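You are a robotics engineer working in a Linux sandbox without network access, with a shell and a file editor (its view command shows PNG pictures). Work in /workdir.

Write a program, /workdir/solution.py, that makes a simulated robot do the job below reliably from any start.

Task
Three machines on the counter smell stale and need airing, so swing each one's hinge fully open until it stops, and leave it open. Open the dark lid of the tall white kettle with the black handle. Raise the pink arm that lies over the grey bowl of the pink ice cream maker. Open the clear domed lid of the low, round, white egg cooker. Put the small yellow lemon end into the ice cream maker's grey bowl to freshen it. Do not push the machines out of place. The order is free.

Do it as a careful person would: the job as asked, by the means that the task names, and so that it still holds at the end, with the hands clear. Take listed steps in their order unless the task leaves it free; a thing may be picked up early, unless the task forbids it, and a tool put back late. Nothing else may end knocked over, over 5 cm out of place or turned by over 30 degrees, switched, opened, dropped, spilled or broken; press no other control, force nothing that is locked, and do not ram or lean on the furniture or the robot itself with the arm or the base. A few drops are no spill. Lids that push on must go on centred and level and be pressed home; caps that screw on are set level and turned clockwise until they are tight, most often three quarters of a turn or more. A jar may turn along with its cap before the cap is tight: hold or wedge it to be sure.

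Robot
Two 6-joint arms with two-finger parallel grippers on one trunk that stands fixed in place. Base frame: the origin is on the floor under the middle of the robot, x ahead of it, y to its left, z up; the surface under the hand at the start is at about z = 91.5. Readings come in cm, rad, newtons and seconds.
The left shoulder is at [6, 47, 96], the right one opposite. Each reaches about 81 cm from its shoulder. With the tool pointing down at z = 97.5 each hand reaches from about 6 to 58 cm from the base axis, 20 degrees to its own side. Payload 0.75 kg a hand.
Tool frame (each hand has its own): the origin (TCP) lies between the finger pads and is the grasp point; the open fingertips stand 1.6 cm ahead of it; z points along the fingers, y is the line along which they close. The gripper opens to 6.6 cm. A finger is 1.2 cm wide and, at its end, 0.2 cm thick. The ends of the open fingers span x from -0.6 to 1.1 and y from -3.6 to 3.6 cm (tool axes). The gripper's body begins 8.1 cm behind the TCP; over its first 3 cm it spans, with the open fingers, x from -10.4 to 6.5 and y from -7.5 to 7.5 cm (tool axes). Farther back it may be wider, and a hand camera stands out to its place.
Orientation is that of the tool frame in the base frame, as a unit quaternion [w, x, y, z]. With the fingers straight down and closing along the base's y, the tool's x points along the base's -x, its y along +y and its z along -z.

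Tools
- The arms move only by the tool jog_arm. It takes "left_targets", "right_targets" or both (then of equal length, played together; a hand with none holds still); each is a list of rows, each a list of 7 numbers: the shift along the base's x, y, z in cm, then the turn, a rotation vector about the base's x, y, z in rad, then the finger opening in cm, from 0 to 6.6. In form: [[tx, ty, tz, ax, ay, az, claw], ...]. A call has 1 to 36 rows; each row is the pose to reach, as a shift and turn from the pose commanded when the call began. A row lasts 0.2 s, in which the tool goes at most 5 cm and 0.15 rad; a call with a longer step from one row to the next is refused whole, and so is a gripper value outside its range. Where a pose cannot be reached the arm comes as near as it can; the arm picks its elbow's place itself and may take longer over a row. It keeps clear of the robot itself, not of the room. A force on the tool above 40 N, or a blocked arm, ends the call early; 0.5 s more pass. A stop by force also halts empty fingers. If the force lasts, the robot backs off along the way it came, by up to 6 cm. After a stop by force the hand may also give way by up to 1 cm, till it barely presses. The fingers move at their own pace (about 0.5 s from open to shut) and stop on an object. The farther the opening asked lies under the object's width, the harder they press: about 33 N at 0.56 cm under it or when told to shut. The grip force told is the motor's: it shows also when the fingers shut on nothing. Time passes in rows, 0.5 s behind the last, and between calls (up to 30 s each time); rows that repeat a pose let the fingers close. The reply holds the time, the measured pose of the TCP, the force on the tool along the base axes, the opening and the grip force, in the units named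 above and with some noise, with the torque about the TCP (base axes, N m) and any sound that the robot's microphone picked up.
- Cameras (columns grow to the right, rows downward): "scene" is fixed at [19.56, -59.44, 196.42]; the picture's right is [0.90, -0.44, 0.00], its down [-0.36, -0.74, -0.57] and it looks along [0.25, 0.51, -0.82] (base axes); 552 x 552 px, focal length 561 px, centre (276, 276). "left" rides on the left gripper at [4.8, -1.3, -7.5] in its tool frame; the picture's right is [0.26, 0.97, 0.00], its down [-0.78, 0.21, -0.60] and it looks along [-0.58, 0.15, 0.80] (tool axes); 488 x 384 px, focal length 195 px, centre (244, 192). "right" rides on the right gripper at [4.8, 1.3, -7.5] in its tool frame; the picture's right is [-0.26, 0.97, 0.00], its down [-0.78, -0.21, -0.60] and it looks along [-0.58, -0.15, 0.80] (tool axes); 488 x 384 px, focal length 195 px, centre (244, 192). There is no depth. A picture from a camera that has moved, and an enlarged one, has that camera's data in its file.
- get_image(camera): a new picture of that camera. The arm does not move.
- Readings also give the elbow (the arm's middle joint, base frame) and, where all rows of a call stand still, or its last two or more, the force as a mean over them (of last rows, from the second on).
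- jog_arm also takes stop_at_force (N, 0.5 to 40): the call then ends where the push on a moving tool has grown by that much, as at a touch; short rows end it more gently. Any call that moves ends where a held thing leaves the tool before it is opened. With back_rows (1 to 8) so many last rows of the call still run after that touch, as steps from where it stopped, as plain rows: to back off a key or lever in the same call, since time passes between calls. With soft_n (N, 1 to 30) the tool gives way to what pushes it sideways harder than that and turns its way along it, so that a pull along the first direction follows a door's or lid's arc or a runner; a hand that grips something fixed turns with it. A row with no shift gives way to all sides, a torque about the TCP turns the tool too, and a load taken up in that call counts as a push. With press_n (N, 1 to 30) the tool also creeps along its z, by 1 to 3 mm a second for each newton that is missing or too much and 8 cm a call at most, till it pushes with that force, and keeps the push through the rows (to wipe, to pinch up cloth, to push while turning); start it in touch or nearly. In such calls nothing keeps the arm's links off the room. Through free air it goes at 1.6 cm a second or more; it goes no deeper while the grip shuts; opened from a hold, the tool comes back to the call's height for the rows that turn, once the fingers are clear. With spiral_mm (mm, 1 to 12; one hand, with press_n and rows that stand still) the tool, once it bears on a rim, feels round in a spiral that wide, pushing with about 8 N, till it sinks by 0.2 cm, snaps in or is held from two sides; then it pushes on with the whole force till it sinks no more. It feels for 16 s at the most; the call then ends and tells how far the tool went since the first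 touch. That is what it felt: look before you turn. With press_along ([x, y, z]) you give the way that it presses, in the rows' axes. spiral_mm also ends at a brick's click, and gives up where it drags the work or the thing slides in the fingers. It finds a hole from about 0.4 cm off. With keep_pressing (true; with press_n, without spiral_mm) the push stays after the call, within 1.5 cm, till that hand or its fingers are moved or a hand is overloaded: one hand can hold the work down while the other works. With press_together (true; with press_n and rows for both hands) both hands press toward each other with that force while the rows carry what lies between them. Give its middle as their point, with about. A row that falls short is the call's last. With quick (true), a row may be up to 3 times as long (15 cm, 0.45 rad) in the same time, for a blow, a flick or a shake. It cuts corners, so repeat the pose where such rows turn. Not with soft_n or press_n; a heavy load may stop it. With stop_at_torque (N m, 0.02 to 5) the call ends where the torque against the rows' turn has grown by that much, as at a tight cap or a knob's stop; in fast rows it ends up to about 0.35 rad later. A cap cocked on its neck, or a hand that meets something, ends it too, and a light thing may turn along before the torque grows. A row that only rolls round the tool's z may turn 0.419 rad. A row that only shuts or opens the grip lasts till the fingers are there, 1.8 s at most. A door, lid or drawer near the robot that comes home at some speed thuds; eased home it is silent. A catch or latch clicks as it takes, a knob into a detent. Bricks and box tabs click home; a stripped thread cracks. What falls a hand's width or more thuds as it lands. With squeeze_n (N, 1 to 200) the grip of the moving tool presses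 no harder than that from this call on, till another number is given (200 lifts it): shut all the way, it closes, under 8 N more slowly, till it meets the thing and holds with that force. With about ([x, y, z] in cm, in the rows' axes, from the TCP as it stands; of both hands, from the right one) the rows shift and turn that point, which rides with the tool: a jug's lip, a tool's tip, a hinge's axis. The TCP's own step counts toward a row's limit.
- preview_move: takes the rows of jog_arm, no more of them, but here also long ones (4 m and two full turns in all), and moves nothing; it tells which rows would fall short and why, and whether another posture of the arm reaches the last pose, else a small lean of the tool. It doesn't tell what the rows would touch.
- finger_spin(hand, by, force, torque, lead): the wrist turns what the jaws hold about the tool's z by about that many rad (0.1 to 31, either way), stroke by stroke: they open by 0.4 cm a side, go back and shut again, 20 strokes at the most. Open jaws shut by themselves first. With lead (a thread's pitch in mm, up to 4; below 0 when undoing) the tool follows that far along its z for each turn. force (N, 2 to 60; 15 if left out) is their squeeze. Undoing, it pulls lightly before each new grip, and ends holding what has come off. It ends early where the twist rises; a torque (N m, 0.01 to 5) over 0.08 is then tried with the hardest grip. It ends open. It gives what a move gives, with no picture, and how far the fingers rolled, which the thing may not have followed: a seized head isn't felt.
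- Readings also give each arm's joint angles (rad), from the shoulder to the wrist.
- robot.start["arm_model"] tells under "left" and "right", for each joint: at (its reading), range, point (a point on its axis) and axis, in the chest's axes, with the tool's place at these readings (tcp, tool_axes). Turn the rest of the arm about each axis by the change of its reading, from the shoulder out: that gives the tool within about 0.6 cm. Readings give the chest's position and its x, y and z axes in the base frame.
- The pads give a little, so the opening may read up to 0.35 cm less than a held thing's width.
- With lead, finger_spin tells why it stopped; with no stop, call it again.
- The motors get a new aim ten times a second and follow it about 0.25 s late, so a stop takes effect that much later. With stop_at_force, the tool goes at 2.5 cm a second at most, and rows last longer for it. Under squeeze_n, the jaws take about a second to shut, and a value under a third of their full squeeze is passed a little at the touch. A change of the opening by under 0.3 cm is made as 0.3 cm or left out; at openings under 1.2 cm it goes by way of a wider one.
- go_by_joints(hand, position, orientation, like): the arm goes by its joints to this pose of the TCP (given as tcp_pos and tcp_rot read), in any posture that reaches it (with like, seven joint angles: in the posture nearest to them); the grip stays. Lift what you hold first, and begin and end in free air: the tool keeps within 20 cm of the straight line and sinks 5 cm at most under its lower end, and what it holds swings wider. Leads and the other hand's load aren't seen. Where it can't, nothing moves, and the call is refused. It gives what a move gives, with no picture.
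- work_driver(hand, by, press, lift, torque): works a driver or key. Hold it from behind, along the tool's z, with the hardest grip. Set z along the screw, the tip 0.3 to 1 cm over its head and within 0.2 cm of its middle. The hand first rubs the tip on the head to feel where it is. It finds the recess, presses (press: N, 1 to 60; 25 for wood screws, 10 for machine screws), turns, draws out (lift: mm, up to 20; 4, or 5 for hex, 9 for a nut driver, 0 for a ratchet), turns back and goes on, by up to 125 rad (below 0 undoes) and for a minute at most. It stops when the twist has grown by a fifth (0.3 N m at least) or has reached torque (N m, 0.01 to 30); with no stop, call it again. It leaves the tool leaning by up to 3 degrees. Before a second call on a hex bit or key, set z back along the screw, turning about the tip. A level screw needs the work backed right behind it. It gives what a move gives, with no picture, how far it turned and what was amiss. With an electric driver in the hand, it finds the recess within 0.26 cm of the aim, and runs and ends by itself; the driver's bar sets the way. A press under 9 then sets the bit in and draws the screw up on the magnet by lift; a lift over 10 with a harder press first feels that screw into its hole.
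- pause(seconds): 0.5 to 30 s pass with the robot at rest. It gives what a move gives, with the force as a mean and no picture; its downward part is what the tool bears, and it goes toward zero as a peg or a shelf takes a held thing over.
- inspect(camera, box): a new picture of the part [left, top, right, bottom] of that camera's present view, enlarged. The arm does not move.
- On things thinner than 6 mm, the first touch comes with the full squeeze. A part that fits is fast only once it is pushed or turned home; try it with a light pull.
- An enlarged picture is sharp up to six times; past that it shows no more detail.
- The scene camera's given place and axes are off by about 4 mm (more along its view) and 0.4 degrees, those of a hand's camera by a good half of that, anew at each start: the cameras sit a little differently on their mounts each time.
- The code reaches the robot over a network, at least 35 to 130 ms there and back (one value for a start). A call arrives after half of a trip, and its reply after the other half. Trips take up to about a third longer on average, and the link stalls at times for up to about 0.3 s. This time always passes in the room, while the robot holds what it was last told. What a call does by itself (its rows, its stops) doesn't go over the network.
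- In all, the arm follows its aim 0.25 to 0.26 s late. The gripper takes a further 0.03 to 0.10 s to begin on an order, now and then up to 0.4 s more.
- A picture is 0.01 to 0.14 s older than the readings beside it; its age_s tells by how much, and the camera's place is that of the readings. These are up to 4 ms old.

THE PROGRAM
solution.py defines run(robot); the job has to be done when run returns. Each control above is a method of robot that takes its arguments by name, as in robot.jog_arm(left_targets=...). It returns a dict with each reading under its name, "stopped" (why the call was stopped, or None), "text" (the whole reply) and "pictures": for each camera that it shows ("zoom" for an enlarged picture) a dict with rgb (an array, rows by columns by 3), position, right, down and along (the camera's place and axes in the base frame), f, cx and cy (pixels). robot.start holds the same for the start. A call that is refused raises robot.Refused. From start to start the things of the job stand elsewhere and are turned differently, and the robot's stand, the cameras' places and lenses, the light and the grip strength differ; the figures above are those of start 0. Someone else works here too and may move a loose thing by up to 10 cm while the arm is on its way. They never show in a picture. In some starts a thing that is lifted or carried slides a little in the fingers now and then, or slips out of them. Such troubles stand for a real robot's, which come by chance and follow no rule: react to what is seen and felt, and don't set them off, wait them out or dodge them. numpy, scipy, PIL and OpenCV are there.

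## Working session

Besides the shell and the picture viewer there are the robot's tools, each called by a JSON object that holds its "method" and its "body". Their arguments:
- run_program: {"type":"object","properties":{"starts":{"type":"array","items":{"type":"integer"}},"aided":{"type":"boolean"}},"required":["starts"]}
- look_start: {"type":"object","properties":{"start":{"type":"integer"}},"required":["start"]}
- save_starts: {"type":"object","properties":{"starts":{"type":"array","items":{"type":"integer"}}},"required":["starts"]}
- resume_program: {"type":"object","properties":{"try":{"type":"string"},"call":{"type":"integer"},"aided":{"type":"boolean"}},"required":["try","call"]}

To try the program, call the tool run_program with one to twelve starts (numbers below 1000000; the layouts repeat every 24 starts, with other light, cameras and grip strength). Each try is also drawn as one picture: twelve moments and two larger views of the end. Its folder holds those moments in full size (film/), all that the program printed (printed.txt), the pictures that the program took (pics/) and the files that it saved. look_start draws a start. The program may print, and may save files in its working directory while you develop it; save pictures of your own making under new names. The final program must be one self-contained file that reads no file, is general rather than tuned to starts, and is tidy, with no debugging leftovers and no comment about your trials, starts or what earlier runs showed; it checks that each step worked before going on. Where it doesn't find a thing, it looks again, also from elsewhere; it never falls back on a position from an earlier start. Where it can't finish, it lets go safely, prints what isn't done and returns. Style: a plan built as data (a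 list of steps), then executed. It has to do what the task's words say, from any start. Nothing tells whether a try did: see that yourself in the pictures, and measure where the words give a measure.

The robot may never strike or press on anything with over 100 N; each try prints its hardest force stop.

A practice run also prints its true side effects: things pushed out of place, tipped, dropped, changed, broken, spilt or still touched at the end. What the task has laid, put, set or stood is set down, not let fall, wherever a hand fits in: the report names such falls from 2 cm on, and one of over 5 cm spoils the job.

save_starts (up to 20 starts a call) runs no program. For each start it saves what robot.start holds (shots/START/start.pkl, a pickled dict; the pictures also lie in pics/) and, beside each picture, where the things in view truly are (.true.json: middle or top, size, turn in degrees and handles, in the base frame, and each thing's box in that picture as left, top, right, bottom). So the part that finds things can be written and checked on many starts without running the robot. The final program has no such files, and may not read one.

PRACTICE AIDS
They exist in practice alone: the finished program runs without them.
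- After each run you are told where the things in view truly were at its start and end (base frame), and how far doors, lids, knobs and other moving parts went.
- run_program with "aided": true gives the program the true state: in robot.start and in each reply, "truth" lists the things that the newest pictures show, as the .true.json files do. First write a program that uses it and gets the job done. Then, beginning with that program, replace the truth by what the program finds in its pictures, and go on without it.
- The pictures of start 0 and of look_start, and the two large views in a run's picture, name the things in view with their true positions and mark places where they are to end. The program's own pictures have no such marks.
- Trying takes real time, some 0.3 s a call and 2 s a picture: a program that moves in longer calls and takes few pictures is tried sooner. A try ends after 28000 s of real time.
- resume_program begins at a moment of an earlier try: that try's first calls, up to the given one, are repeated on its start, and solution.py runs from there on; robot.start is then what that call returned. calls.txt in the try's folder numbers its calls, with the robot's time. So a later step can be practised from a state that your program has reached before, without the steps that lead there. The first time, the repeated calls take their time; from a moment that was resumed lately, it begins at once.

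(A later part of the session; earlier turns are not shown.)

```bash
cd /workdir/dev; wc -l *.py; cat p1_geom.py p2_things.py
```

```text
   15 base.py
   97 bundle.py
   18 d1.py
   18 d2.py
   15 d3.py
   15 d4.py
   10 d5.py
   28 d6.py
   26 d7.py
   24 dbg.py
   42 design.py
   10 dry.py
   10 e1.py
   45 e2.py
   28 e3.py
   10 e4.py
   16 fake.py
   45 hooks.py
   75 lib0.py
  114 mfit.py
    9 mont.py
  119 p1_geom.py
  139 p2_things.py
  196 p3_vision.py
  111 p4_arm.py
  120 p5_site.py
  113 p6_lids.py
   13 show.py
   14 t.py
    9 t10.py
   31 t2.py
   11 t3.py
   10 t4.py
   16 t5.py
   17 t6.py
   10 t7.py
   11 t8.py
   17 t9.py
   20 table.py
   25 util.py
 1672 total
from dataclasses import dataclass, replace
from functools import cached_property

import cv2
import numpy as np
from scipy.ndimage import map_coordinates
from scipy.spatial import ConvexHull
from scipy.spatial.transform import Rotation

# ---------------------------------------------------------------- geometry
# Lengths are in cm. A pose is a 4 x 4 matrix. Angles are in degrees, except
# for joint angles and rotation vectors.

X, Y, Z = np.eye(3)


def unit(v):
    return v / np.linalg.norm(v, axis=-1, keepdims=True)


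def pose(position=(0, 0, 0), rotvec=(0, 0, 0)):
    T = np.eye(4)
    T[:3, :3] = cv2.Rodrigues(np.array(rotvec, float))[0]
    T[:3, 3] = position
    return T


def turn(axis, degrees, about=(0, 0, 0)):
    T = pose(rotvec=axis * np.radians(degrees))
    T[:3, 3] = about - T[:3, :3] @ about
    return T


def inverse(T):
    return np.linalg.inv(T)


def apply(T, points):
    return np.asarray(points) @ T[:3, :3].T + T[:3, 3]


def rotvec_of(T):
    return Rotation.from_matrix(T[:3, :3]).as_rotvec()


def difference(A, B):
    """Shift and rotation vector that take pose B to pose A."""
    return np.r_[A[:3, 3] - B[:3, 3], rotvec_of(A[:3, :3] @ B[:3, :3].T)]


def nudged(T, step):
    """Pose T after a shift and a turn about its own origin."""
    out = pose(rotvec=step[3:]) @ T
    out[:3, 3] = T[:3, 3] + step[:3]
    return out


def spaced(A, B, pace):
    """Poses on the straight way from A to B, at most pace cm apart; A is left out."""
    step = difference(B, A)
    count = int(max(np.linalg.norm(step[:3]) / pace, np.linalg.norm(step[3:]) / min(0.08 * pace, 0.11))) + 1
    return [nudged(A, step * k / count) for k in range(1, count + 1)]


def aimed(position, heading, pitch, roll=0):
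    """Tool pose whose fingers point along heading, pitch below the level."""
    return pose(position) @ turn(Z, heading) @ turn(Y, 90 + pitch) @ turn(Z, roll)


def lathe(*profile, at=(0, 0, 0), sides=40):
    """Corners of an upright turned shape with the given (radius, height) profile."""
    around = np.arange(sides) * 2 * np.pi / sides
    return np.array([(r * np.cos(a), r * np.sin(a), z) for r, z in profile for a in around]) + at


def block(low, high, rounding=0.0):
    """Corners of a box with rounded edges."""
    low, high = np.array(low, float), np.array(high, float)
    steps = np.linspace(0, np.pi / 2, 4 if rounding else 1)
    octant = np.array([(np.cos(e) * np.cos(a), np.cos(e) * np.sin(a), np.sin(e)) for e in steps for a in steps])
    corner = (high - low) / 2 - rounding + rounding * octant
    return np.vstack([(low + high) / 2 + corner * (i, j, k) for i in (-1, 1) for j in (-1, 1) for k in (-1, 1)])


def rod(a, b, radius):
    ball = lathe(*[(radius * np.cos(e), radius * np.sin(e)) for e in np.linspace(-1.4, 1.4, 7)], sides=12)
    return np.vstack([ball + a, ball + b])


class Piece:
    """A convex part of a thing. Flat pieces are mere marks: they hide nothing."""

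    def __init__(self, name, corners, tone=None, swings=False, clear=False, drawn=True, within=None):
        self.name, self.tone, self.swings, self.clear, self.drawn = name, tone, swings, clear, drawn
        self.corners, self.within = np.array(corners, float), within
        self.centre = self.corners.mean(0)
        self.radius = np.linalg.norm(self.corners - self.centre, axis=1).max()
        self.flat = np.linalg.matrix_rank(self.corners - self.centre, 1e-3) < 3
        if not self.flat:
            self.planes = np.unique(ConvexHull(self.corners).equations.round(4), axis=0)

    @cached_property
    def skin(self):
        """Points along the edges and across the faces, about a centimetre apart."""
        faces = self.corners[ConvexHull(self.corners).simplices]
        points = np.vstack([np.linspace(a, b, int(np.linalg.norm(a - b)) + 2)
                            for face in faces for a, b in zip(face, np.roll(face, 1, 0))])
        return points[np.unique((1.2 * points).round(), axis=0, return_index=True)[1]]

    def distance(self, points):
        return (points @ self.planes[:, :3].T + self.planes[:, 3]).max(-1)

    def hides(self, points, eye):
        height = points @ self.planes[:, :3].T + self.planes[:, 3] + 0.06
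        slope = (eye - points) @ self.planes[:, :3].T
        crossing = -height / np.where(slope == 0, 1e-9, slope)
        enters = np.where(slope < 0, crossing, 0).max(1, initial=0)
        return enters < np.where(slope >= 0, crossing, 1).min(1, initial=1)


# ------------------------------------------------------------------ things
# A machine's own frame stands on the counter under its round middle, with x
# toward the hinge and y along it, so that a lid opens by turning about +y.

COUNTER = 91.5


@dataclass(frozen=True)
class Shape:
    name: str
    pieces: tuple
    hinge: tuple = (0, 0, 0)
    handle: tuple = (0, 0, 0)
    travel: float = 0


def knob(x, radius, bottom, top):
    return lathe((radius - 0.3, bottom), (radius, bottom + 0.25), (radius, top - 0.4),
                 (radius - 0.15, top - 0.15), (radius - 0.5, top), at=(x, 0, 0), sides=24)


def bent_rod(name, tone, radius, *path):
    return [Piece(name, rod((a[0], 0, a[1]), (b[0], 0, b[1]), radius), tone) for a, b in zip(path, path[1:])]


KETTLE = Shape("kettle", hinge=(6.2, 0, 19.9), handle=(-1.3, 0, 22.2), travel=82, pieces=(
    Piece("foot", lathe((7.73, 0.3), (7.55, 1.4)), "dark"),
    Piece("body", lathe((7.95, 1.77), (6.9, 10), (6.06, 19.4)), "white"),
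    Piece("band", lathe((5.92, 19.35), (5.92, 19.65))),
    Piece("spout", [(x, side * y, z) for side in (-1, 1)
                    for x, y, z in ((-8.06, 0.39, 19.75), (-3.8, 4.2, 19.75), (-5.5, 0.5, 14.84))]),
    Piece("gauge", [(x, y, z) for x in (-1.45, 1.47) for y, z in ((-7.7, 3.35), (-6.7, 13.09))]),
    Piece("switch", block((-1, -1, 1.7), (1, 1, 2.7)) + (5.6, -9.9, 0), drawn=False),
    *bent_rod("handle", "dark", 1.1, (6, 17.9), (10.71, 17.85), (12.22, 16.08), (12.67, 5.92), (7, 3.19)),
    Piece("lid", lathe((5.98, 19.72), (5.98, 19.88), (5.25, 20.42), (2.5, 21.05)).clip((-4.25, -9, 0)), "dark", True),
    Piece("stem", lathe((0.54, 20.8), (0.54, 21.9), at=(-1.3, 0, 0), sides=16), "dark", True),
    Piece("knob", knob(-1.3, 1.17, 21.7, 22.76), "dark", True)))

COOKER = Shape("egg cooker", hinge=(8.8, 0, 7.8), handle=(-2, 0, 17.7), travel=100, pieces=(
    Piece("body", lathe((7.68, 0.5), (8.32, 1.08), (7.98, 7.3)), "white"),
    Piece("well", lathe((7.31, 7.7))),
    *[Piece("cup", lathe((r, 6.27), at=(0, side * 3, 0), sides=24), within="body") for side in (-1, 1) for r in (1.74, 2.15)],
    Piece("mount", block((7.9, -1.98, 5.27), (9.77, 1.98, 7.66), 0.3), "white"),
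    Piece("switch", block((-8.94, -0.83, 1.9), (-8, 0.83, 3.62), 0.1), "red"),
    Piece("lid", lathe((7.99, 7.7), (7.77, 10), (7.11, 12.6), (5.62, 14.8), (3, 15.84), (1, 16.17)), None, True, True),
    Piece("stem", lathe((0.64, 15.9), (0.64, 17.3), at=(-2, 0, 0), sides=16), "white", True),
    Piece("knob", knob(-2, 1.42, 17.22, 18.38), "white", True)))

MAKER = Shape("ice cream maker", hinge=(11, 0, 20), handle=(-3.5, 0, 20.6), travel=95, pieces=(
    Piece("base", block((-10.02, -10.02, 0.5), (11.96, 10.02, 6.12), 2.05), "pink"),
    Piece("collar", lathe((8.59, 5.5), (8.59, 7.45)), "pink"),
    Piece("bowl", lathe((7.49, 6), (7.47, 17.05)), "grey"),
    Piece("well", lathe((6.25, 17.0))),
    Piece("column", block((8.93, -2.89, 5.6), (12.08, 2.89, 18.88), 0.6), "pink"),
    Piece("switch", block((-10.58, -5.96, 2.18), (-9.8, -4.45, 4.51), 0.1), "red"),
    *bent_rod("handle", "white", 0.62, (-7.5, 15.66), (-10, 15.36), (-10.52, 14.2), (-10.33, 11.6), (-10, 11.06), (-7.5, 10.01)),
    Piece("lid", block((-5.02, -2.65, 19.19), (11.9, 2.65, 22.05), 1.05), "pink", True),
    Piece("shaft", block((-0.4, -0.4, 11.5), (0.4, 0.4, 19.2)), "white", True),
    Piece("blade", [(x, side * y, z) for x in (-0.15, 0.15) for side in (-1, 1)
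                    for y, z in ((3.56, 12.5), (3.56, 10.2), (1.75, 7.75))], None, True, drawn=False)))

LEMON = Shape("lemon end", pieces=(
    Piece("peel", lathe((2, 0), (1.85, 0.7), (1.35, 1.5), (0.45, 2.2), sides=24), "yellow"),))


@dataclass(frozen=True)
class Thing:
    """A shape at a place, with its hinge at an angle."""
    shape: Shape
    frame: np.ndarray
    angle: float = 0

    @property
    def lid_frame(self):
        return self.frame @ turn(Y, self.angle, self.shape.hinge)

    def placed(self):
        """Each piece with the pose of its frame."""
        lid = self.lid_frame
        return [(piece, lid if piece.swings else self.frame) for piece in self.shape.pieces]


# --------------------------------------------------------------- the robot

def finger_pieces(side):
    blade = [(-0.5, 0, 1.6), (0.7, 0, 1.6), (-0.5, 0.2, 1.6), (0.7, 0.2, 1.6), (3.0, 0, -5.1), (3.0, 2.2, -5.1),
             (2.5, 0, -6.1), (2.5, 2.3, -6.1), (-1.6, 0, -6.1), (-1.6, 2.3, -6.1)]
    return [Piece("finger", np.multiply(blade, (1, side, 1))),
            Piece("slide", block((-1.6, -0.3, -8.2), (2.3, 2.3, -6.1)) * (1, side, 1))]


FINGERS = {side: finger_pieces(side) for side in (-1, 1)}
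PALM = (Piece("rail", block((-2.2, -7.5, -10.6), (1.9, 7.5, -8.1))),
        Piece("motor", block((-3.5, -2.3, -15), (2.2, 2.3, -10.4))),
        Piece("block", apply(pose((-8.5, 0, -11.8)) @ turn(Y, 25), block((-2.2, -2.2, -1.3), (2.2, 2.2, 1.3)))),
        Piece("bracket", block((-7, -1, -13.5), (-3, 1, -11))))
LENS = {side: Piece("lens", apply(pose((5.3, 1.4 * side, -8.2)) @ turn(Y, -36), block([-0.9] * 3, [0.9] * 3)))
        for side in (-1, 1)}

LINKS = {1: Piece("upper arm", block((-3, -4.5, 0), (6, 4.5, 32))),
         2: Piece("elbow", block((-2, -4, -3), (20, 4, 3))),
         3: Piece("forearm", block((-10, -2.9, -3.5), (2.2, 2.9, 2.2))),
         4: Piece("wrist", block((-2.2, -2.9, -3.5), (6.5, 2.9, 2.2)))}

UPPER_ARM, FOREARM, HAND = np.array([6.0, 0, 30]), 30.0, 20.0
JOINT_RANGE = np.array([(-3.05, 3.05), (-1.81, 1.22), (0.2, 3.1), (-3.05, 3.05), (-1.83, 2.19), (-3.05, 3.05)])


def gripper_pieces(T, opening):
    return [(piece, T @ pose((0, side * opening / 2, 0))) for side in FINGERS for piece in FINGERS[side]] + \
           [(piece, T) for piece in PALM]


def link_frames(shoulder, q):
    """Frames at the six joints, each after its turn, and at the tool."""
    waist = pose(shoulder, Z * q[0])
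    upper = waist @ pose(rotvec=Y * q[1])
    fore = upper @ pose(UPPER_ARM, Y * (q[2] - np.pi / 2))
    rolled = fore @ pose(X * FOREARM, X * q[3])
    bent = rolled @ pose(rotvec=Y * q[4])
    hand = bent @ pose(rotvec=X * q[5])
    return waist, upper, fore, rolled, bent, hand, hand @ pose(X * HAND, Y * np.pi / 2)


def joints_for(shoulder, T):
    """Joint angles for a tool pose, elbow up and wrist bent forward; None if out of reach."""
    wrist = T[:3, 3] - HAND * T[:3, 2] - shoulder
    span, upper = np.linalg.norm(wrist), np.linalg.norm(UPPER_ARM)
    if not 10 < span < upper + FOREARM:
        return None
    rise = np.arcsin(wrist[2] / span)
    lift = rise + np.arccos((upper ** 2 + span ** 2 - FOREARM ** 2) / (2 * upper * span))
    dip = np.arccos((FOREARM ** 2 + span ** 2 - upper ** 2) / (2 * FOREARM * span)) - rise
    waist, lean = np.arctan2(wrist[1], wrist[0]), np.arctan2(UPPER_ARM[2], UPPER_ARM[0]) - lift
    M = (pose(rotvec=-Y * dip) @ pose(rotvec=-Z * waist) @ T @ turn(Y, -90))[:3, :3]
    return np.array([waist, lean, dip - lean + np.pi / 2, np.arctan2(M[1, 0], -M[2, 0]),
                     np.arccos(np.clip(M[0, 0], -1, 1)), np.arctan2(M[0, 1], M[0, 2])])
```

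```bash
cd /workdir/dev; cat p3_vision.py p4_arm.py
```

```text
# ------------------------------------------------------------------ vision

class View:
    """A picture, its camera, and the pieces that may stand in its way."""

    def __init__(self, picture, blockers=()):
        self.rgb, self.blockers = np.asarray(picture["rgb"], np.float32), list(blockers)
        self.f, self.centre = picture["f"], np.array([picture["cx"], picture["cy"]])
        self.size = np.array(self.rgb.shape[1::-1])
        axes = np.column_stack([picture[k] for k in ("right", "down", "along")])
        self.frame = self.told_frame = pose(picture["position"], rotvec_of(axes))
        self.soft = cv2.GaussianBlur(np.sqrt(self.rgb + 8), (0, 0), 1.0)
        gy, gx = np.gradient(self.soft, axis=(0, 1))
        xx, yy, xy = (gx * gx).sum(2), (gy * gy).sum(2), (gx * gy).sum(2)
        self.grain = np.dstack([xx - yy, 2 * xy]) / (xx + yy + 0.15 ** 2)[..., None]

    @property
    def eye(self):
        return self.frame[:3, 3]

    def depth(self, points):
        return (points - self.eye) @ self.frame[:3, 2]

    def project(self, points):
        local = (points - self.eye) @ self.frame[:3, :3]
        return self.centre + self.f * local[..., :2] / np.maximum(local[..., 2:], 0.2)

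    def onto_level(self, pixels, z):
        rays = np.concatenate([(pixels - self.centre) / self.f, np.ones_like(pixels[..., :1])], -1)
        rays = rays @ self.frame[:3, :3].T
        return self.eye + rays * (z - self.eye[2]) / rays[..., 2:]

    def shows(self, pixels):
        return ((pixels > 2) & (pixels < self.size - 2)).all(-1)

    def lookup(self, image, pixels):
        index = np.clip(pixels, 0, self.size - 1).astype(int)
        return image[index[..., 1], index[..., 0]]

    def unhidden(self, points, blockers):
        seen = self.shows(self.project(points))
        rays = unit(points - self.eye)
        for piece, T in blockers:
            if piece.flat or piece.clear:
                continue
            sight = apply(T, piece.centre) - self.eye
            near = seen & (sight @ sight - (rays @ sight) ** 2 < piece.radius ** 2)
            if near.any():
                back = inverse(T)
                seen[near] = ~piece.hides(apply(back, points[near]), apply(back, self.eye))
        return seen

    def outline(self, thing, spacing=4, others=()):
        """Visible outline points of a thing, their normals in the picture, and which of them swing."""
        placed, found = thing.placed(), [(np.zeros((0, 3)), np.zeros((0, 2)), np.zeros(0, bool))]
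        for piece, T in placed:
            corners = apply(T, piece.corners)
            corners = corners[self.depth(corners) > 0.5]
            if not piece.drawn or len(corners) < 3:
                continue
            pixels = self.project(corners)
            a = cv2.convexHull(pixels.astype(np.float32), returnPoints=False)[:, 0]
            b = np.roll(a, -1)
            sides = pixels[b] - pixels[a]
            lengths = np.linalg.norm(sides, axis=1) + 1e-9
            starts = np.r_[0, np.cumsum(lengths)]
            along = np.arange(spacing / 2, min(starts[-1], 4000), spacing)
            k = np.searchsorted(starts, along) - 1
            points = corners[a[k]] + (corners[b[k]] - corners[a[k]]) * ((along - starts[k]) / lengths[k])[:, None]
            seen = self.unhidden(points, [p for p in placed if p[0] is not piece and p[0].name != piece.within])
            normals = sides[k, ::-1] * (1, -1) / lengths[k, None]
            found.append((points[seen], normals[seen], np.full(seen.sum(), piece.swings)))
        points, normals, swings = [np.concatenate(column) for column in zip(*found)]
        seen = self.unhidden(points, self.blockers + [p for other in others for p in other.placed()])
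        return points[seen], normals[seen], swings[seen]

    def agreement(self, pixels, normals, blur):
        """Mean, over the last axis of points, of how well the picture's edges run along an outline."""
        grain = self.lookup(cv2.GaussianBlur(self.grain, (0, 0), blur), pixels)
        along = grain[..., 0] * (normals[:, 0] ** 2 - normals[:, 1] ** 2) + grain[..., 1] * 2 * normals.prod(1)
        return (along * self.shows(pixels)).sum(-1) / max(len(normals), 1)

    def edge_offsets(self, pixels, normals, reach):
        """Distance along each normal to the likeliest edge, and its weight."""
        steps = np.arange(-reach - 1, reach + 1.01, 0.5)
        line = pixels[:, None] + normals[:, None] * steps[:, None] - 0.5
        colours = np.stack([map_coordinates(self.soft[..., c], [line[..., 1], line[..., 0]], order=1, mode="nearest")
                            for c in range(3)], -1)
        slope = np.linalg.norm(np.gradient(colours, axis=1), axis=2)
        before, middle, after = slope[:, :-2], slope[:, 1:-1], slope[:, 2:]
        peaks = np.where((middle >= before) & (middle > after), middle, 0)
        best = np.arange(len(pixels)), np.argmax(np.sqrt(peaks) * np.exp(-(steps[1:-1] / reach) ** 2), 1)
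        fine = 0.25 * (after - before)[best] / np.maximum((2 * middle - before - after)[best], 1e-6)
        return steps[1:-1][best[1]] + fine.clip(-0.25, 0.25), np.minimum(peaks[best] / 0.12, 1) ** 2


@dataclass
class Match:
    """A state that lays outlines on a picture's edges, and how well each outline lies."""
    mean: np.ndarray
    spread: np.ndarray
    merit: float = -1
    scores: dict = None


class Belief:
    """A Kalman filter over the machines' places and the errors of joints and cameras."""

    def __init__(self):
        self.mean, self.spread, self.slots = np.zeros(0), np.zeros((0, 0)), {}

    def __getitem__(self, name):
        return self.mean[self.slots[name]]

    def reset(self, name, deviations, values=0):
        if name not in self.slots:
            self.slots[name] = np.arange(len(deviations)) + len(self.mean)
            self.mean, self.spread = np.pad(self.mean, (0, len(deviations))), np.pad(self.spread, (0, len(deviations)))
        slot = self.slots[name]
        self.mean[slot], self.spread[slot], self.spread[:, slot] = values, 0, 0
        self.loosen(name, deviations)

    def reset_part(self, name, index, value, deviation):
        k = self.slots[name][index]
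        self.mean[k], self.spread[k], self.spread[:, k] = value, 0, 0
        self.spread[k, k] = deviation ** 2

    def loosen(self, name, deviations):
        self.spread[self.slots[name], self.slots[name]] += np.square(deviations) + 1e-10

    def thing(self, shape, state=None):
        x, y, yaw, angle = (self.mean if state is None else state)[self.slots[shape.name]]
        return Thing(shape, pose((x, y, COUNTER), Z * np.radians(yaw)), angle)

    def outlines(self, view, camera, shapes, state, spacing):
        """Outline pixels of the shapes, their normals, their owners, and their motion with the state."""
        view.frame = camera(state)
        things = [self.thing(shape, state) for shape in shapes]
        parts, normals, owners = [], [], []
        for thing in things:
            points, across, swings = view.outline(thing, spacing, [t for t in things if t is not thing])
            parts.append((apply(inverse(thing.frame), points[~swings]), apply(inverse(thing.lid_frame), points[swings])))
            normals += [across[~swings], across[swings]]
            owners += [(thing.shape.name, flag) for flag in sorted(swings)]

        def pixels_at(state):
            view.frame = camera(state)
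            moved = [self.thing(shape, state) for shape in shapes]
            return view.project(np.vstack([np.vstack([apply(t.frame, body), apply(t.lid_frame, lid)])
                                           for t, (body, lid) in zip(moved, parts)]))

        nearby = np.stack([pixels_at(state + step) for step in 1e-5 * np.eye(len(state))], -1)
        pixels = pixels_at(state)
        return pixels, np.vstack(normals), owners, (nearby - pixels[..., None]) / 1e-5

    def refine(self, view, camera, shapes, state):
        """Pull the outlines onto the picture's edges, weighed against what is believed."""
        prior = inverse(self.spread)
        for reach in (7, 5, 4, 3, 2.5):
            pixels, normals, owners, motion = self.outlines(view, camera, shapes, state, 4)
            if len(pixels) < 12:
                return Match(self.mean, self.spread, scores={})
            offsets, strength = view.edge_offsets(pixels, normals, reach)
            J, change = np.einsum("ni,nij->nj", normals, motion), np.zeros(len(state))
            for _ in range(4):
                weight = 0.25 * strength / (1 + ((offsets - J @ change) / (0.35 * reach)) ** 2)
                certainty = J.T @ (J * weight[:, None]) + prior
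                change = np.linalg.solve(certainty, J.T @ (weight * offsets) - prior @ (state - self.mean))
            state = state + change
        hits = strength * np.exp(-(offsets - J @ change) ** 2 / 2)
        scores = {owner: hits[[o == owner for o in owners]] for owner in set(owners)}
        surprise = (state - self.mean) @ prior @ (state - self.mean)
        return Match(state, inverse(certainty), hits.mean() - 0.002 * surprise,
                     {owner: own.sum() / max(len(own), 12) for owner, own in scores.items()})

    def match(self, view, camera, shapes, tries=3):
        """The likeliest state in view of a picture: a random search that narrows, then a fine fit."""
        pixels, normals, _, motion = self.outlines(view, camera, shapes, self.mean, 8)
        chance, root = np.random.default_rng(0), np.linalg.cholesky(self.spread)
        draws = np.zeros((1, len(root)))
        for scatter, blur, keep in ((1.4, 5, 150), (0.6, 3.5, 100), (0.3, 2.5, 60), (0.15, 1.5, 300)):
            draws = draws[chance.integers(len(draws), size=2500)]
            draws = draws + scatter * chance.normal(size=draws.shape)
            shifts = np.tensordot(draws, motion @ root, (1, 2))
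            best = np.argsort(-view.agreement(pixels + shifts, normals, blur))[:keep]
            draws, shifts = draws[best], shifts[best]
        starts, taken = [self.mean], 0 * pixels
        for _ in range(tries):
            apart = np.linalg.norm(shifts - taken, axis=2).sum(1) > 3 * len(pixels)
            draws, shifts = draws[apart], shifts[apart]
            if len(draws):
                starts.append(self.mean + root @ draws[0])
                taken = shifts[0]
        return max((self.refine(view, camera, shapes, start) for start in starts), key=lambda m: m.merit)


# -------------------------------------------------------------------- arms

class Trouble(Exception):
    """A step did not go as it should."""


WIDE = 6.6
SAG = np.radians([0, 0.65, 0.33, 0, -0.1, 0])
FRICTION = np.radians([0.1, 0.8, 0.42, 0.2, 0.28, 0.2])
JOINT_ERROR = np.radians([2.5, 1.5, 1.5, 4.5, 3, 4.5])


class Arm:
    """One arm. Its poses are true ones: the readings, put right by the believed joint errors."""

    def __init__(self, robot, side, belief):
        self.robot, self.side, self.belief, self.sign = robot, side, belief, 1 if side == "right" else -1
        self.shoulder = np.add(robot.start["chest position"], robot.start["arm_model"][side]["point"][1])
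        self.opening, self.lead, self.trim = WIDE, np.zeros(6), np.zeros(6)
        belief.reset(side, JOINT_ERROR)
        belief.reset(side + " camera", [0.2] * 3 + [0.005] * 3)
        self.read(robot.start)
        self.commanded, self.aim = self.told_pose, self.told_joints

    def read(self, reply):
        w, x, y, z = reply[self.side + "_tcp_rot"]
        self.told_pose = pose(reply[self.side + "_tcp_pos"], Rotation.from_quat([x, y, z, w]).as_rotvec())
        self.told_joints = np.delete(reply[self.side + "_joint angles"], 2) * [self.sign, 1, 1, self.sign, 1, self.sign]
        self.width = reply[self.side + "_width"]

    def tool_at(self, q):
        return link_frames(self.shoulder, q)[-1]

    @property
    def joints(self):
        return self.told_joints + self.belief[self.side]

    @property
    def pose(self):
        return self.tool_at(self.joints)

    def pieces(self, q, opening):
        frames = link_frames(self.shoulder, q)
        return gripper_pieces(frames[-1], opening) + [(LENS[self.sign], frames[-1])] + \
            [(piece, frames[k]) for k, piece in LINKS.items()]

    def solve(self, T):
        """Joint angles for a pose that the arm takes with ease, else None."""
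        q = joints_for(self.shoulder, T)
        if q is None:
            return None
        told = q - self.belief[self.side]
        within = (told > JOINT_RANGE[:, 0] + 0.04).all() and (told < JOINT_RANGE[:, 1] - 0.04).all()
        return q if within and told[2] > 0.55 and told[4] > 0.2 else None

    def reaches(self, poses):
        return all(self.solve(T) is not None for T in poses)

    def play(self, path, hold=1, **options):
        """Run through joint angles, leading each joint by its friction."""
        poses = [self.commanded]
        for q in path:
            aim = q - self.belief[self.side]
            self.lead, self.aim = np.clip(self.lead + (aim - self.aim) / 0.004, -1, 1), aim
            poses += spaced(poses[-1], self.tool_at(aim - SAG + FRICTION * self.lead + self.trim), 4.8)
        poses = poses[1:] + poses[-1:] * hold
        for first in range(0, len(poses), 36):
            batch = poses[first:first + 36]
            rows = [difference(T, self.commanded).tolist() + [float(self.opening)] for T in batch]
            reply = self.robot.jog_arm(**{self.side + "_targets": rows}, **options)
            self.read(reply)
            self.commanded = batch[-1]
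            if reply["stopped"]:
                self.commanded, self.aim, self.trim = self.told_pose, self.told_joints, np.zeros(6)
                raise Trouble(f"the {self.side} arm was stopped: {reply['stopped']}")

    def glide(self, poses, pace=1.0):
        """Go straight from pose to pose."""
        way = [self.tool_at(self.aim + self.belief[self.side])] + list(poses)
        path = [joints_for(self.shoulder, T) for A, B in zip(way, way[1:]) for T in spaced(A, B, pace)]
        if any(q is None for q in path):
            raise Trouble(f"the way is out of the {self.side} arm's reach")
        self.play(path)

    def settle(self, within=0.15):
        """Work off what the soft joints fall short of their aim."""
        for _ in range(3):
            goal = self.aim + self.belief[self.side]
            if np.linalg.norm(difference(self.tool_at(goal), self.pose)[:3]) < within:
                return
            self.trim = np.clip(self.trim + 0.8 * (self.aim - self.told_joints), -0.02, 0.02)
            self.aim = self.told_joints
            self.play([goal])

    def grip(self, opening, **options):
        self.opening = min(opening, WIDE)
        self.play([], hold=4, **options)
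        return self.width


def clearance(pieces, things):
    """The least distance from the pieces to the things and to the counter."""
    points = np.vstack([apply(T, piece.skin) for piece, T in pieces])
    least = min(points[:, 2].min() - COUNTER, 5)
    for piece, T in (placed for thing in things for placed in thing.placed() if not placed[0].flat):
        near = points[np.linalg.norm(points - apply(T, piece.centre), axis=1) < piece.radius + least]
        if len(near):
            least = min(least, piece.distance(apply(inverse(T), near)).min())
    return least
```

```bash
cd /workdir/dev; cat p5_site.py p6_lids.py dbg.py hooks.py e4.py fake.py dry.py base.py
```

```text
# ------------------------------------------------------- seeing and moving

MACHINES = (KETTLE, COOKER, MAKER)


class Site:
    """The robot, with what it believes about the counter before it."""

    def __init__(self, robot):
        self.robot, self.belief = robot, Belief()
        self.arms = [Arm(robot, side, self.belief) for side in ("left", "right")]
        self.belief.reset("scene", [0.4, 0.4, 0.7] + [0.007] * 3)
        self.belief.reset("jitter", [0.06] * 3 + [0.003] * 3)

    @property
    def found(self):
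        return [shape for shape in MACHINES if shape.name in self.belief.slots]

    @property
    def things(self):
        return [self.belief.thing(shape) for shape in self.found]

    def view_of(self, picture, arm=None):
        """A picture, and its camera's pose as a function of the state."""
        view, slots = View(picture), self.belief.slots
        self.belief.reset("jitter", [0.06] * 3 + [0.003] * 3)
        if arm:
            self.belief.loosen(arm.side, np.full(6, 0.001))
            told, mount = arm.told_joints, inverse(arm.tool_at(arm.told_joints)) @ view.told_frame

        def camera(state):
            error = state[slots[arm.side + " camera" if arm else "scene"]] + state[slots["jitter"]]
            frame = arm.tool_at(told + state[slots[arm.side]]) @ mount if arm else view.told_frame
            return frame @ pose(error[:3], error[3:])

        view.camera, view.frame = camera, camera(self.belief.mean)
        self.block(view)
        return view

    def block(self, view):
        view.blockers = [placed for arm in self.arms for placed in arm.pieces(arm.joints, arm.width)
                         if placed[0].distance(apply(inverse(placed[1]), view.eye)) > 0.8]

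    def hand_view(self, arm):
        return self.view_of(self.robot.get_image(camera=arm.side)["pictures"][arm.side], arm)

    def absorb(self, view, shape=None, angles=()):
        """Learn from a view if it shows the shape; for its lid, each of the angles is tried."""
        belief = self.belief
        match = belief.match(view, view.camera, self.found)
        for angle in angles:
            start = match.mean.copy()
            start[belief.slots[shape.name][3]] = angle
            match = max(match, belief.refine(view, view.camera, self.found, start), key=lambda m: m.merit)
        seen = match.merit > 0.4 and (shape is None or match.scores.get((shape.name, False), 0) > 0.4)
        if seen:
            belief.mean, belief.spread = match.mean, match.spread
        view.frame = view.camera(belief.mean)
        self.block(view)
        return match if seen else None

    def travel(self, arm, T, load=(), pace=3.0):
        """Swing the joints to a pose, by a way that keeps clear of the machines."""
        start, goal, things = arm.joints, arm.solve(T), self.things
        if goal is None:
            raise Trouble(f"a pose is out of the {arm.side} arm's reach")

        def room(q):
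            return clearance(arm.pieces(q, arm.opening) + [(piece, arm.tool_at(q) @ F) for piece, F in load], things)

        def drawn_back(q, by):
            return joints_for(arm.shoulder, pose(by) @ arm.tool_at(q))

        def steps(a, b):
            fine = [arm.tool_at(q) for q in np.linspace(a, b, 9)]
            moves = np.array([difference(B, A) for A, B in zip(fine, fine[1:])])
            count = 8 * max(np.linalg.norm(moves[:, :3], axis=1).max() / pace,
                            np.linalg.norm(moves[:, 3:], axis=1).max() / 0.1, np.abs(b - a).max() / 1.0)
            return list(np.linspace(a, b, int(count) + 2)[1:])

        needed = min(2.5, room(start) - 0.3, room(goal) - 0.3)
        routes = [[]] + [route for by in ((-4, 0, 4), (-10, 0, 2), (-2, 0, 10), (-12, 0, 10))
                         for a, b in [(drawn_back(start, by), drawn_back(goal, by))] for route in ([b], [a], [a, b])]
        for route in routes + [[arm.solve(self.rest_pose(arm))]]:
            if any(q is None or q[2] < 0.55 or q[4] > JOINT_RANGE[4, 1] for q in route):
                continue
            way = [start, *route, goal]
            path = [q for a, b in zip(way, way[1:]) for q in steps(a, b)]
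            if all(room(q) >= needed for q in path):
                arm.trim = np.zeros(6)
                return arm.play(path)
        raise Trouble(f"the {arm.side} arm has no clear way")

    def rest_pose(self, arm):
        return aimed((arm.shoulder[0] + 17, arm.shoulder[1], COUNTER + 22), 0, 85)

    def rest(self, arm):
        self.travel(arm, self.rest_pose(arm))

    def viewpoints(self, arm, shape, height):
        """Poses from which the hand's camera sees a machine well, the easiest first."""
        target = apply(self.belief.thing(shape).frame, Z * height)
        bearing = np.degrees(np.arctan2(*(target - arm.shoulder)[1::-1]))
        for turned, pitch in ((0, 55), (25, 60), (-25, 60), (0, 70)):
            T = aimed(target, bearing + turned, pitch) @ pose((6, 0, -20))
            q = arm.solve(T)
            if q is not None and clearance(arm.pieces(q, WIDE), self.things) > 3:
                yield T

    def inspect(self, arm, shape, angles=()):
        """Look at a machine with a hand's camera, from one place after another until it is seen."""
        arm.opening = WIDE
        for T in self.viewpoints(arm, shape, shape.hinge[2] * 0.5 + 8):
            self.travel(arm, T)
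            match = self.absorb(self.hand_view(arm), shape, angles)
            if match and (not len(angles) or match.scores.get((shape.name, True), 0) > 0.3):
                return self.belief.thing(shape)
        raise Trouble(f"the {shape.name} is not seen from near")


# -------------------------------------------------------------------- lids

@dataclass(frozen=True)
class Lift:
    """A grip on a lid's handle. Heading and pitches are in the lid's frame, so that the
    fingers' closing line stays fixed to the lid and the handle only pivots about it."""
    shape: Shape
    point: tuple
    width: float
    headings: tuple
    pitches: tuple
    angle: float

    def pose(self, thing, heading, angle):
        pitch = np.interp(angle, (0, self.angle), self.pitches)
        return replace(thing, angle=angle).lid_frame @ aimed(self.point, heading, pitch) @ pose((0, 0, -0.5))


@dataclass(frozen=True)
class Push:
    """A fingertip's push on a lid's inside. It starts lead degrees short of the lid."""
    shape: Shape
    point: tuple
    opening: float
    headings: tuple
    pitch: float
    lead: float

    def pose(self, thing, heading, angle):
        tip = apply(turn(Y, angle, self.shape.hinge), self.point)
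        finger = np.sign(heading) * (self.opening / 2 + 0.1) if self.opening else 0
        return thing.frame @ aimed(tip, heading, self.pitch) @ pose((-0.1, -finger, -1.6))


def backed(T, by, up=0):
    return T @ pose((-up, 0, -by))


def choose(site, shape, headings, poses_for):
    """The first heading, and the arm, for which all poses are in reach and clear of the other machines."""
    thing = site.belief.thing(shape)
    others = [other for other in site.things if other.shape is not shape]
    for heading in headings:
        for arm in sorted(site.arms, key=lambda a: np.linalg.norm(a.shoulder - thing.frame[:3, 3])):
            poses = poses_for(thing, heading)
            if arm.reaches(poses) and all(clearance(arm.pieces(arm.solve(T), WIDE), others) > 1 for T in poses):
                return arm, heading
    raise Trouble(f"no arm gets at the {shape.name}")


def measure_lid(site, arm, shape, expected):
    """Look how far a lid stands open after it was touched."""
    x, y, yaw, _ = site.belief[shape.name]
    site.belief.loosen(shape.name, [0.4, 0.4, 2, 0])
    site.belief.reset_part(shape.name, 3, expected, 50)
    return site.inspect(arm, shape, np.arange(0, shape.travel + 6, 8)).angle


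def lift(site, grip):
    shape = grip.shape

    def poses_for(thing, heading):
        arc = [grip.pose(thing, heading, a) for a in np.linspace(thing.angle, grip.angle, 12)]
        return [backed(arc[0], 5, 1), *arc, backed(arc[-1], 3.5, 1.5)]

    arm, heading = choose(site, shape, grip.headings, poses_for)
    site.inspect(arm, shape)
    arm.opening = min(grip.width + 2.5, WIDE)
    site.travel(arm, poses_for(site.belief.thing(shape), heading)[0])
    site.absorb(site.hand_view(arm), shape)
    before, *arc, after = poses_for(site.belief.thing(shape), heading)
    arm.glide([before, backed(arc[0], 0, 0.3)])
    arm.glide(arc[:1])
    arm.settle()
    note(site, "at handle")
    held = abs(arm.grip(0, squeeze_n=15) - grip.width) < 0.7
    note(site, "gripped")
    if held:
        arm.glide(arc[1:], 0.7)
    note(site, "swung")
    arm.grip(grip.width + 2)
    arm.glide([after if held else before])
    return measure_lid(site, arm, shape, grip.angle)


def push(site, touch, beyond):
    shape = touch.shape

    def poses_for(thing, heading):
        arc = [touch.pose(thing, heading, a) for a in np.linspace(thing.angle - touch.lead, shape.travel + beyond, 12)]
        return [backed(arc[0], 6), *arc, backed(arc[-1], 10)]

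    arm, heading = choose(site, shape, touch.headings, poses_for)
    before, *arc, after = poses_for(site.belief.thing(shape), heading)
    arm.opening = touch.opening
    site.travel(arm, before)
    arm.glide(arc[:1])
    arm.settle()
    note(site, "behind lid")
    arm.glide(arc[1:], 0.6)
    note(site, "pushed")
    arm.glide([after], 1.5)
    return measure_lid(site, arm, shape, shape.travel)


LIFTS = [Lift(KETTLE, (-1.3, 0, 22.4), 2.2, (60, -60, 30, -30, 0), (35, 15), 50),
         Lift(COOKER, (-2, 0, 17.8), 2.7, (0, 30, -30, 60, -60), (50, -5), 46),
         Lift(MAKER, (-3.4, 0, 20.8), 5.3, (0,), (40, -25), 55)]
PUSHES = [Push(KETTLE, (-2.3, 0, 19.2), 0, (15, -15, 40, -40), 20, 8),
          Push(COOKER, (-4.8, 0, 13.7), 0, (0, 15, -15), -8, 32),
          Push(MAKER, (-3.2, 0, 18.8), WIDE, (30, -30), 18, 6)]
import pickle,sys,json,time,glob,os
np.set_printoptions(precision=2,suppress=True,linewidth=170)
def overlay(view,things,sc=1,col=(0,255,0),im=None,text=None):
    if im is None:
        im=(255*(view.rgb[:,:,::-1]/255.)**.7).astype(np.uint8).copy();im=cv2.resize(im,None,fx=sc,fy=sc)
    for t in things:
        for u in view.project(view.outline(t,4)[0]): cv2.circle(im,(int((u[0]*sc-.5)*16),int((u[1]*sc-.5)*16)),12,col,-1,cv2.LINE_AA,4)
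    if text: cv2.putText(im,text,(5,20),0,.6,(0,255,255),2)
    return im
def grid(ims,n,size=None):
    if size: ims=[cv2.resize(i,size,interpolation=cv2.INTER_AREA) for i in ims]
    h=max(i.shape[0] for i in ims);w=max(i.shape[1] for i in ims)
    ims=[cv2.copyMakeBorder(i,0,h-i.shape[0],0,w-i.shape[1],0) for i in ims]
    while len(ims)%n: ims.append(ims[0]*0)
    return np.vstack([np.hstack(ims[i:i+n]) for i in range(0,len(ims),n)])
def true_things(s):
    dy=5 if s%24==5 else 0
    return [Thing(KETTLE,pose((42.25,12.5+dy,91.5))@turn(Z,-90)),Thing(COOKER,pose((42,-11+dy,91.5))),Thing(MAKER,pose((54,-38+dy,91.5)))]
def read_pose(a,s):
    return pose(a[s+'_tcp_pos'],Rotation.from_quat(a[s+'_tcp_rot'],scalar_first=True).as_rotvec())
def read_q(a,s):
    sg=1 if s=='right' else -1
    return np.array(a[s+'_joint angles'])[[0,1,3,4,5,6]]*[sg,1,1,sg,1,sg]
SH={'left':np.array([6,47,96.]),'right':np.array([6,-47,96.])}
LOG=[];TRUTH={}
class Spy:
    def __init__(s,r): s.r=r;s.start=r.start;s.Refused=r.Refused;s.see(r.start)
    def see(s,a):
        s.last=a
        for t in a.get('truth',[]): TRUTH[t['name']]=t
    def __getattr__(s,k):
        def f(**kw):
            a=getattr(s.r,k)(**kw);s.see(a)
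            if k=='jog_arm':
                ex=[l for l in a['text'].split('\n') if not l.startswith(('left_','right_','chest','clock','stops so'))and l.strip()]
                if ex: print('    !',ex)
            return a
        return f
LIDS={'kettle':'kettle lid','egg cooker':'egg cooker lid','ice cream maker':'ice cream maker arm'}
def tr(n):
    t=TRUTH.get(LIDS[n],{});return t.get('now'),t.get('pivot')
_view_of=Site.view_of;_absorb=Site.absorb
def view_of(self,picture,arm=None):
    v=_view_of(self,picture,arm)
    v.entry=dict(p=picture,side=arm.side if arm else None,arms={a.side:(a.told_joints,a.width) for a in self.arms},truth=dict(TRUTH),mean=self.belief.mean.copy(),spread=self.belief.spread.copy(),slots=dict(self.belief.slots),frame=v.frame);LOG.append(v.entry);return v
def absorb(self,view,shape=None,angles=()):
    m=_absorb(self,view,shape,angles);view.entry.update(after=self.belief.mean.copy(),frame=view.frame,slots=dict(self.belief.slots),shape=shape and shape.name)
    if shape and shape.name in self.belief.slots:
        t=self.belief.thing(shape)
        print('  look',len(LOG)-1,view.entry['side'],shape.name[:6],m and '%.2f'%m.merit,m and [round(float(m.scores.get((shape.name,k),0)),2) for k in(False,True)],self.belief[shape.name],apply(t.frame,shape.hinge)[:2],*(tr(shape.name) if TRUTH else ()))
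    return m
Site.view_of=view_of;Site.absorb=absorb
def dump(): pickle.dump(LOG,open('log.pkl','wb'))
def zoom(site,c,r):
    v=View(site.robot.start['pictures']['scene']) if not hasattr(site,'sv') else site.sv;site.sv=v
    u=v.project(np.array(c));rr=r*v.f/v.depth(np.array(c));box=[int(x) for x in np.clip(np.r_[u-rr,u+rr],0,552)]
    return site.view_of(site.robot.inspect(camera='scene',box=box)['pictures']['zoom'])
CUR=[None];ZOOM=True
def note(site,tag):
    arm=CUR[0];d=difference(arm.pose,arm.tool_at(arm.aim+site.belief[arm.side]))
    if ZOOM: zoom(site,arm.pose[:3,3],13).entry['tag']=tag
    print(' ',tag,arm.pose[:3,3],'err',d[:3],'w',arm.width,*[(k[:3],tr(k)) for k in LIDS if TRUTH and tr(k)[1] and np.linalg.norm(tr(k)[1]-arm.pose[:3,3])<21])
_play=Arm.play
def play(self,*a,**k): CUR[0]=self;return _play(self,*a,**k)
Arm.play=play
def aided_site(robot):
    site=Site(Spy(robot));dy=TRUTH['egg cooker lid']['pivot'][1]+11
    for t,yaw in zip(true_things(0),(-90,0,0)): site.belief.reset(t.shape.name,[.4,.4,2,.3],[t.frame[0,3]+.2,t.frame[1,3]+dy-.3,yaw+1,0])
    return site
def run(robot):
    import traceback
    site=aided_site(robot)
    for g,p in zip(LIFTS,PUSHES):
        try:
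            print(g.shape.name);a=lift(site,g)
            if a>25: push(site,p,2)
        except Trouble: traceback.print_exc(file=sys.stdout)
        if g.shape is not COOKER: site.rest(CUR[0])
        dump()
"""dry run: a robot that follows its rows exactly"""
class Fake:
    Refused=RuntimeError
    def __init__(s,n):
        s.start=pickle.load(open(f'/workdir/shots/{n}/start.pkl','rb'));s.a=dict(s.start);s.T={k:read_pose(s.start,k) for k in SH};s.n=0;s.rows=0;s.hold=2.4;s.trace=[]
    def jog_arm(s,left_targets=None,right_targets=None,**k):
        side='left' if left_targets else 'right';rows=np.array(left_targets or right_targets);assert len(rows)<=36
        P=[s.T[side]]+[nudged(s.T[side],r[:6]) for r in rows]
        for A,B in zip(P,P[1:]):
            d=difference(B,A);assert np.linalg.norm(d[:3])<5 and np.linalg.norm(d[3:])<.15,d
        s.trace+=[(side,T,r[6]) for T,r in zip(P[1:],rows)]
        s.T[side]=P[-1];q=joints_for(SH[side],P[-1])+SAG-FRICTION*CUR[0].lead;T=link_frames(SH[side],q)[-1];sg=1 if side=='right' else -1
        s.a=dict(s.a);s.a[side+'_tcp_pos']=T[:3,3];s.a[side+'_tcp_rot']=Rotation.from_matrix(T[:3,:3]).as_quat(scalar_first=True)
        s.a[side+'_joint angles']=np.insert(q*[sg,1,1,sg,1,sg],2,0);s.a[side+'_width']=rows[-1,6] or s.hold;s.a['text']='';s.n+=1;s.rows+=len(rows)
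        print('   jog',side,len(rows),T[:3,3],np.degrees(q).round(),'hood/cab',min(dist(cloud(T,rows[-1,6],side),EXTRA) for T in P))
        return s.a
src=lambda *f:''.join(open('/workdir/dev/'+x).read() for x in f)
exec(src('design.py'));exec(src('p4_arm.py','p5_site.py','p6_lids.py','hooks.py','fake.py'))
ZOOM=False
r=Fake(0);TRUTH['egg cooker lid']=dict(pivot=[50.8,-11+float(sys.argv[1]),99.3]);site=aided_site(r);TRUTH.clear()
Site.hand_view=lambda s,a:None
Site.absorb=lambda s,v,shape=None,angles=():Match(0,0,1,{(shape.name,True):1})
for g,p in zip(LIFTS,PUSHES):
    print(g.shape.name);r.hold=g.width;t0=time.time();lift(site,g);push(site,p,2)
    if g.shape is not COOKER: site.rest(CUR[0])
print(r.n,r.rows,time.time()-t0)
exec(''.join(open('/workdir/dev/'+f).read() for f in('p1_geom.py','p2_things.py','p3_vision.py','dbg.py')))
MACHINES=(KETTLE,COOKER,MAKER)
def new_belief(s,dev=(.02,.02,.2,.01)):
    b=Belief()
    for side in('left','right'):
        b.reset(side,np.radians([2,1.5,1.5,4,3,4]));b.reset(side+' camera',[.2]*3+[.005]*3)
    b.reset('jitter',[.08]*3+[.004]*3)
    for t,yaw in zip(true_things(s),(-90,0,0)): b.reset(t.shape.name,dev,[*t.frame[:2,3],yaw,0])
    return b
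def hand_camera(b,view,side,q):
    S=SH[side];T=link_frames(S,q)[-1];mount=inverse(T)@view.told_frame
    def cam(x):
        e=x[b.slots[side+' camera']]+x[b.slots['jitter']]
        return link_frames(S,q+x[b.slots[side]])[-1]@mount@pose(e[:3],e[3:])
    return cam
```

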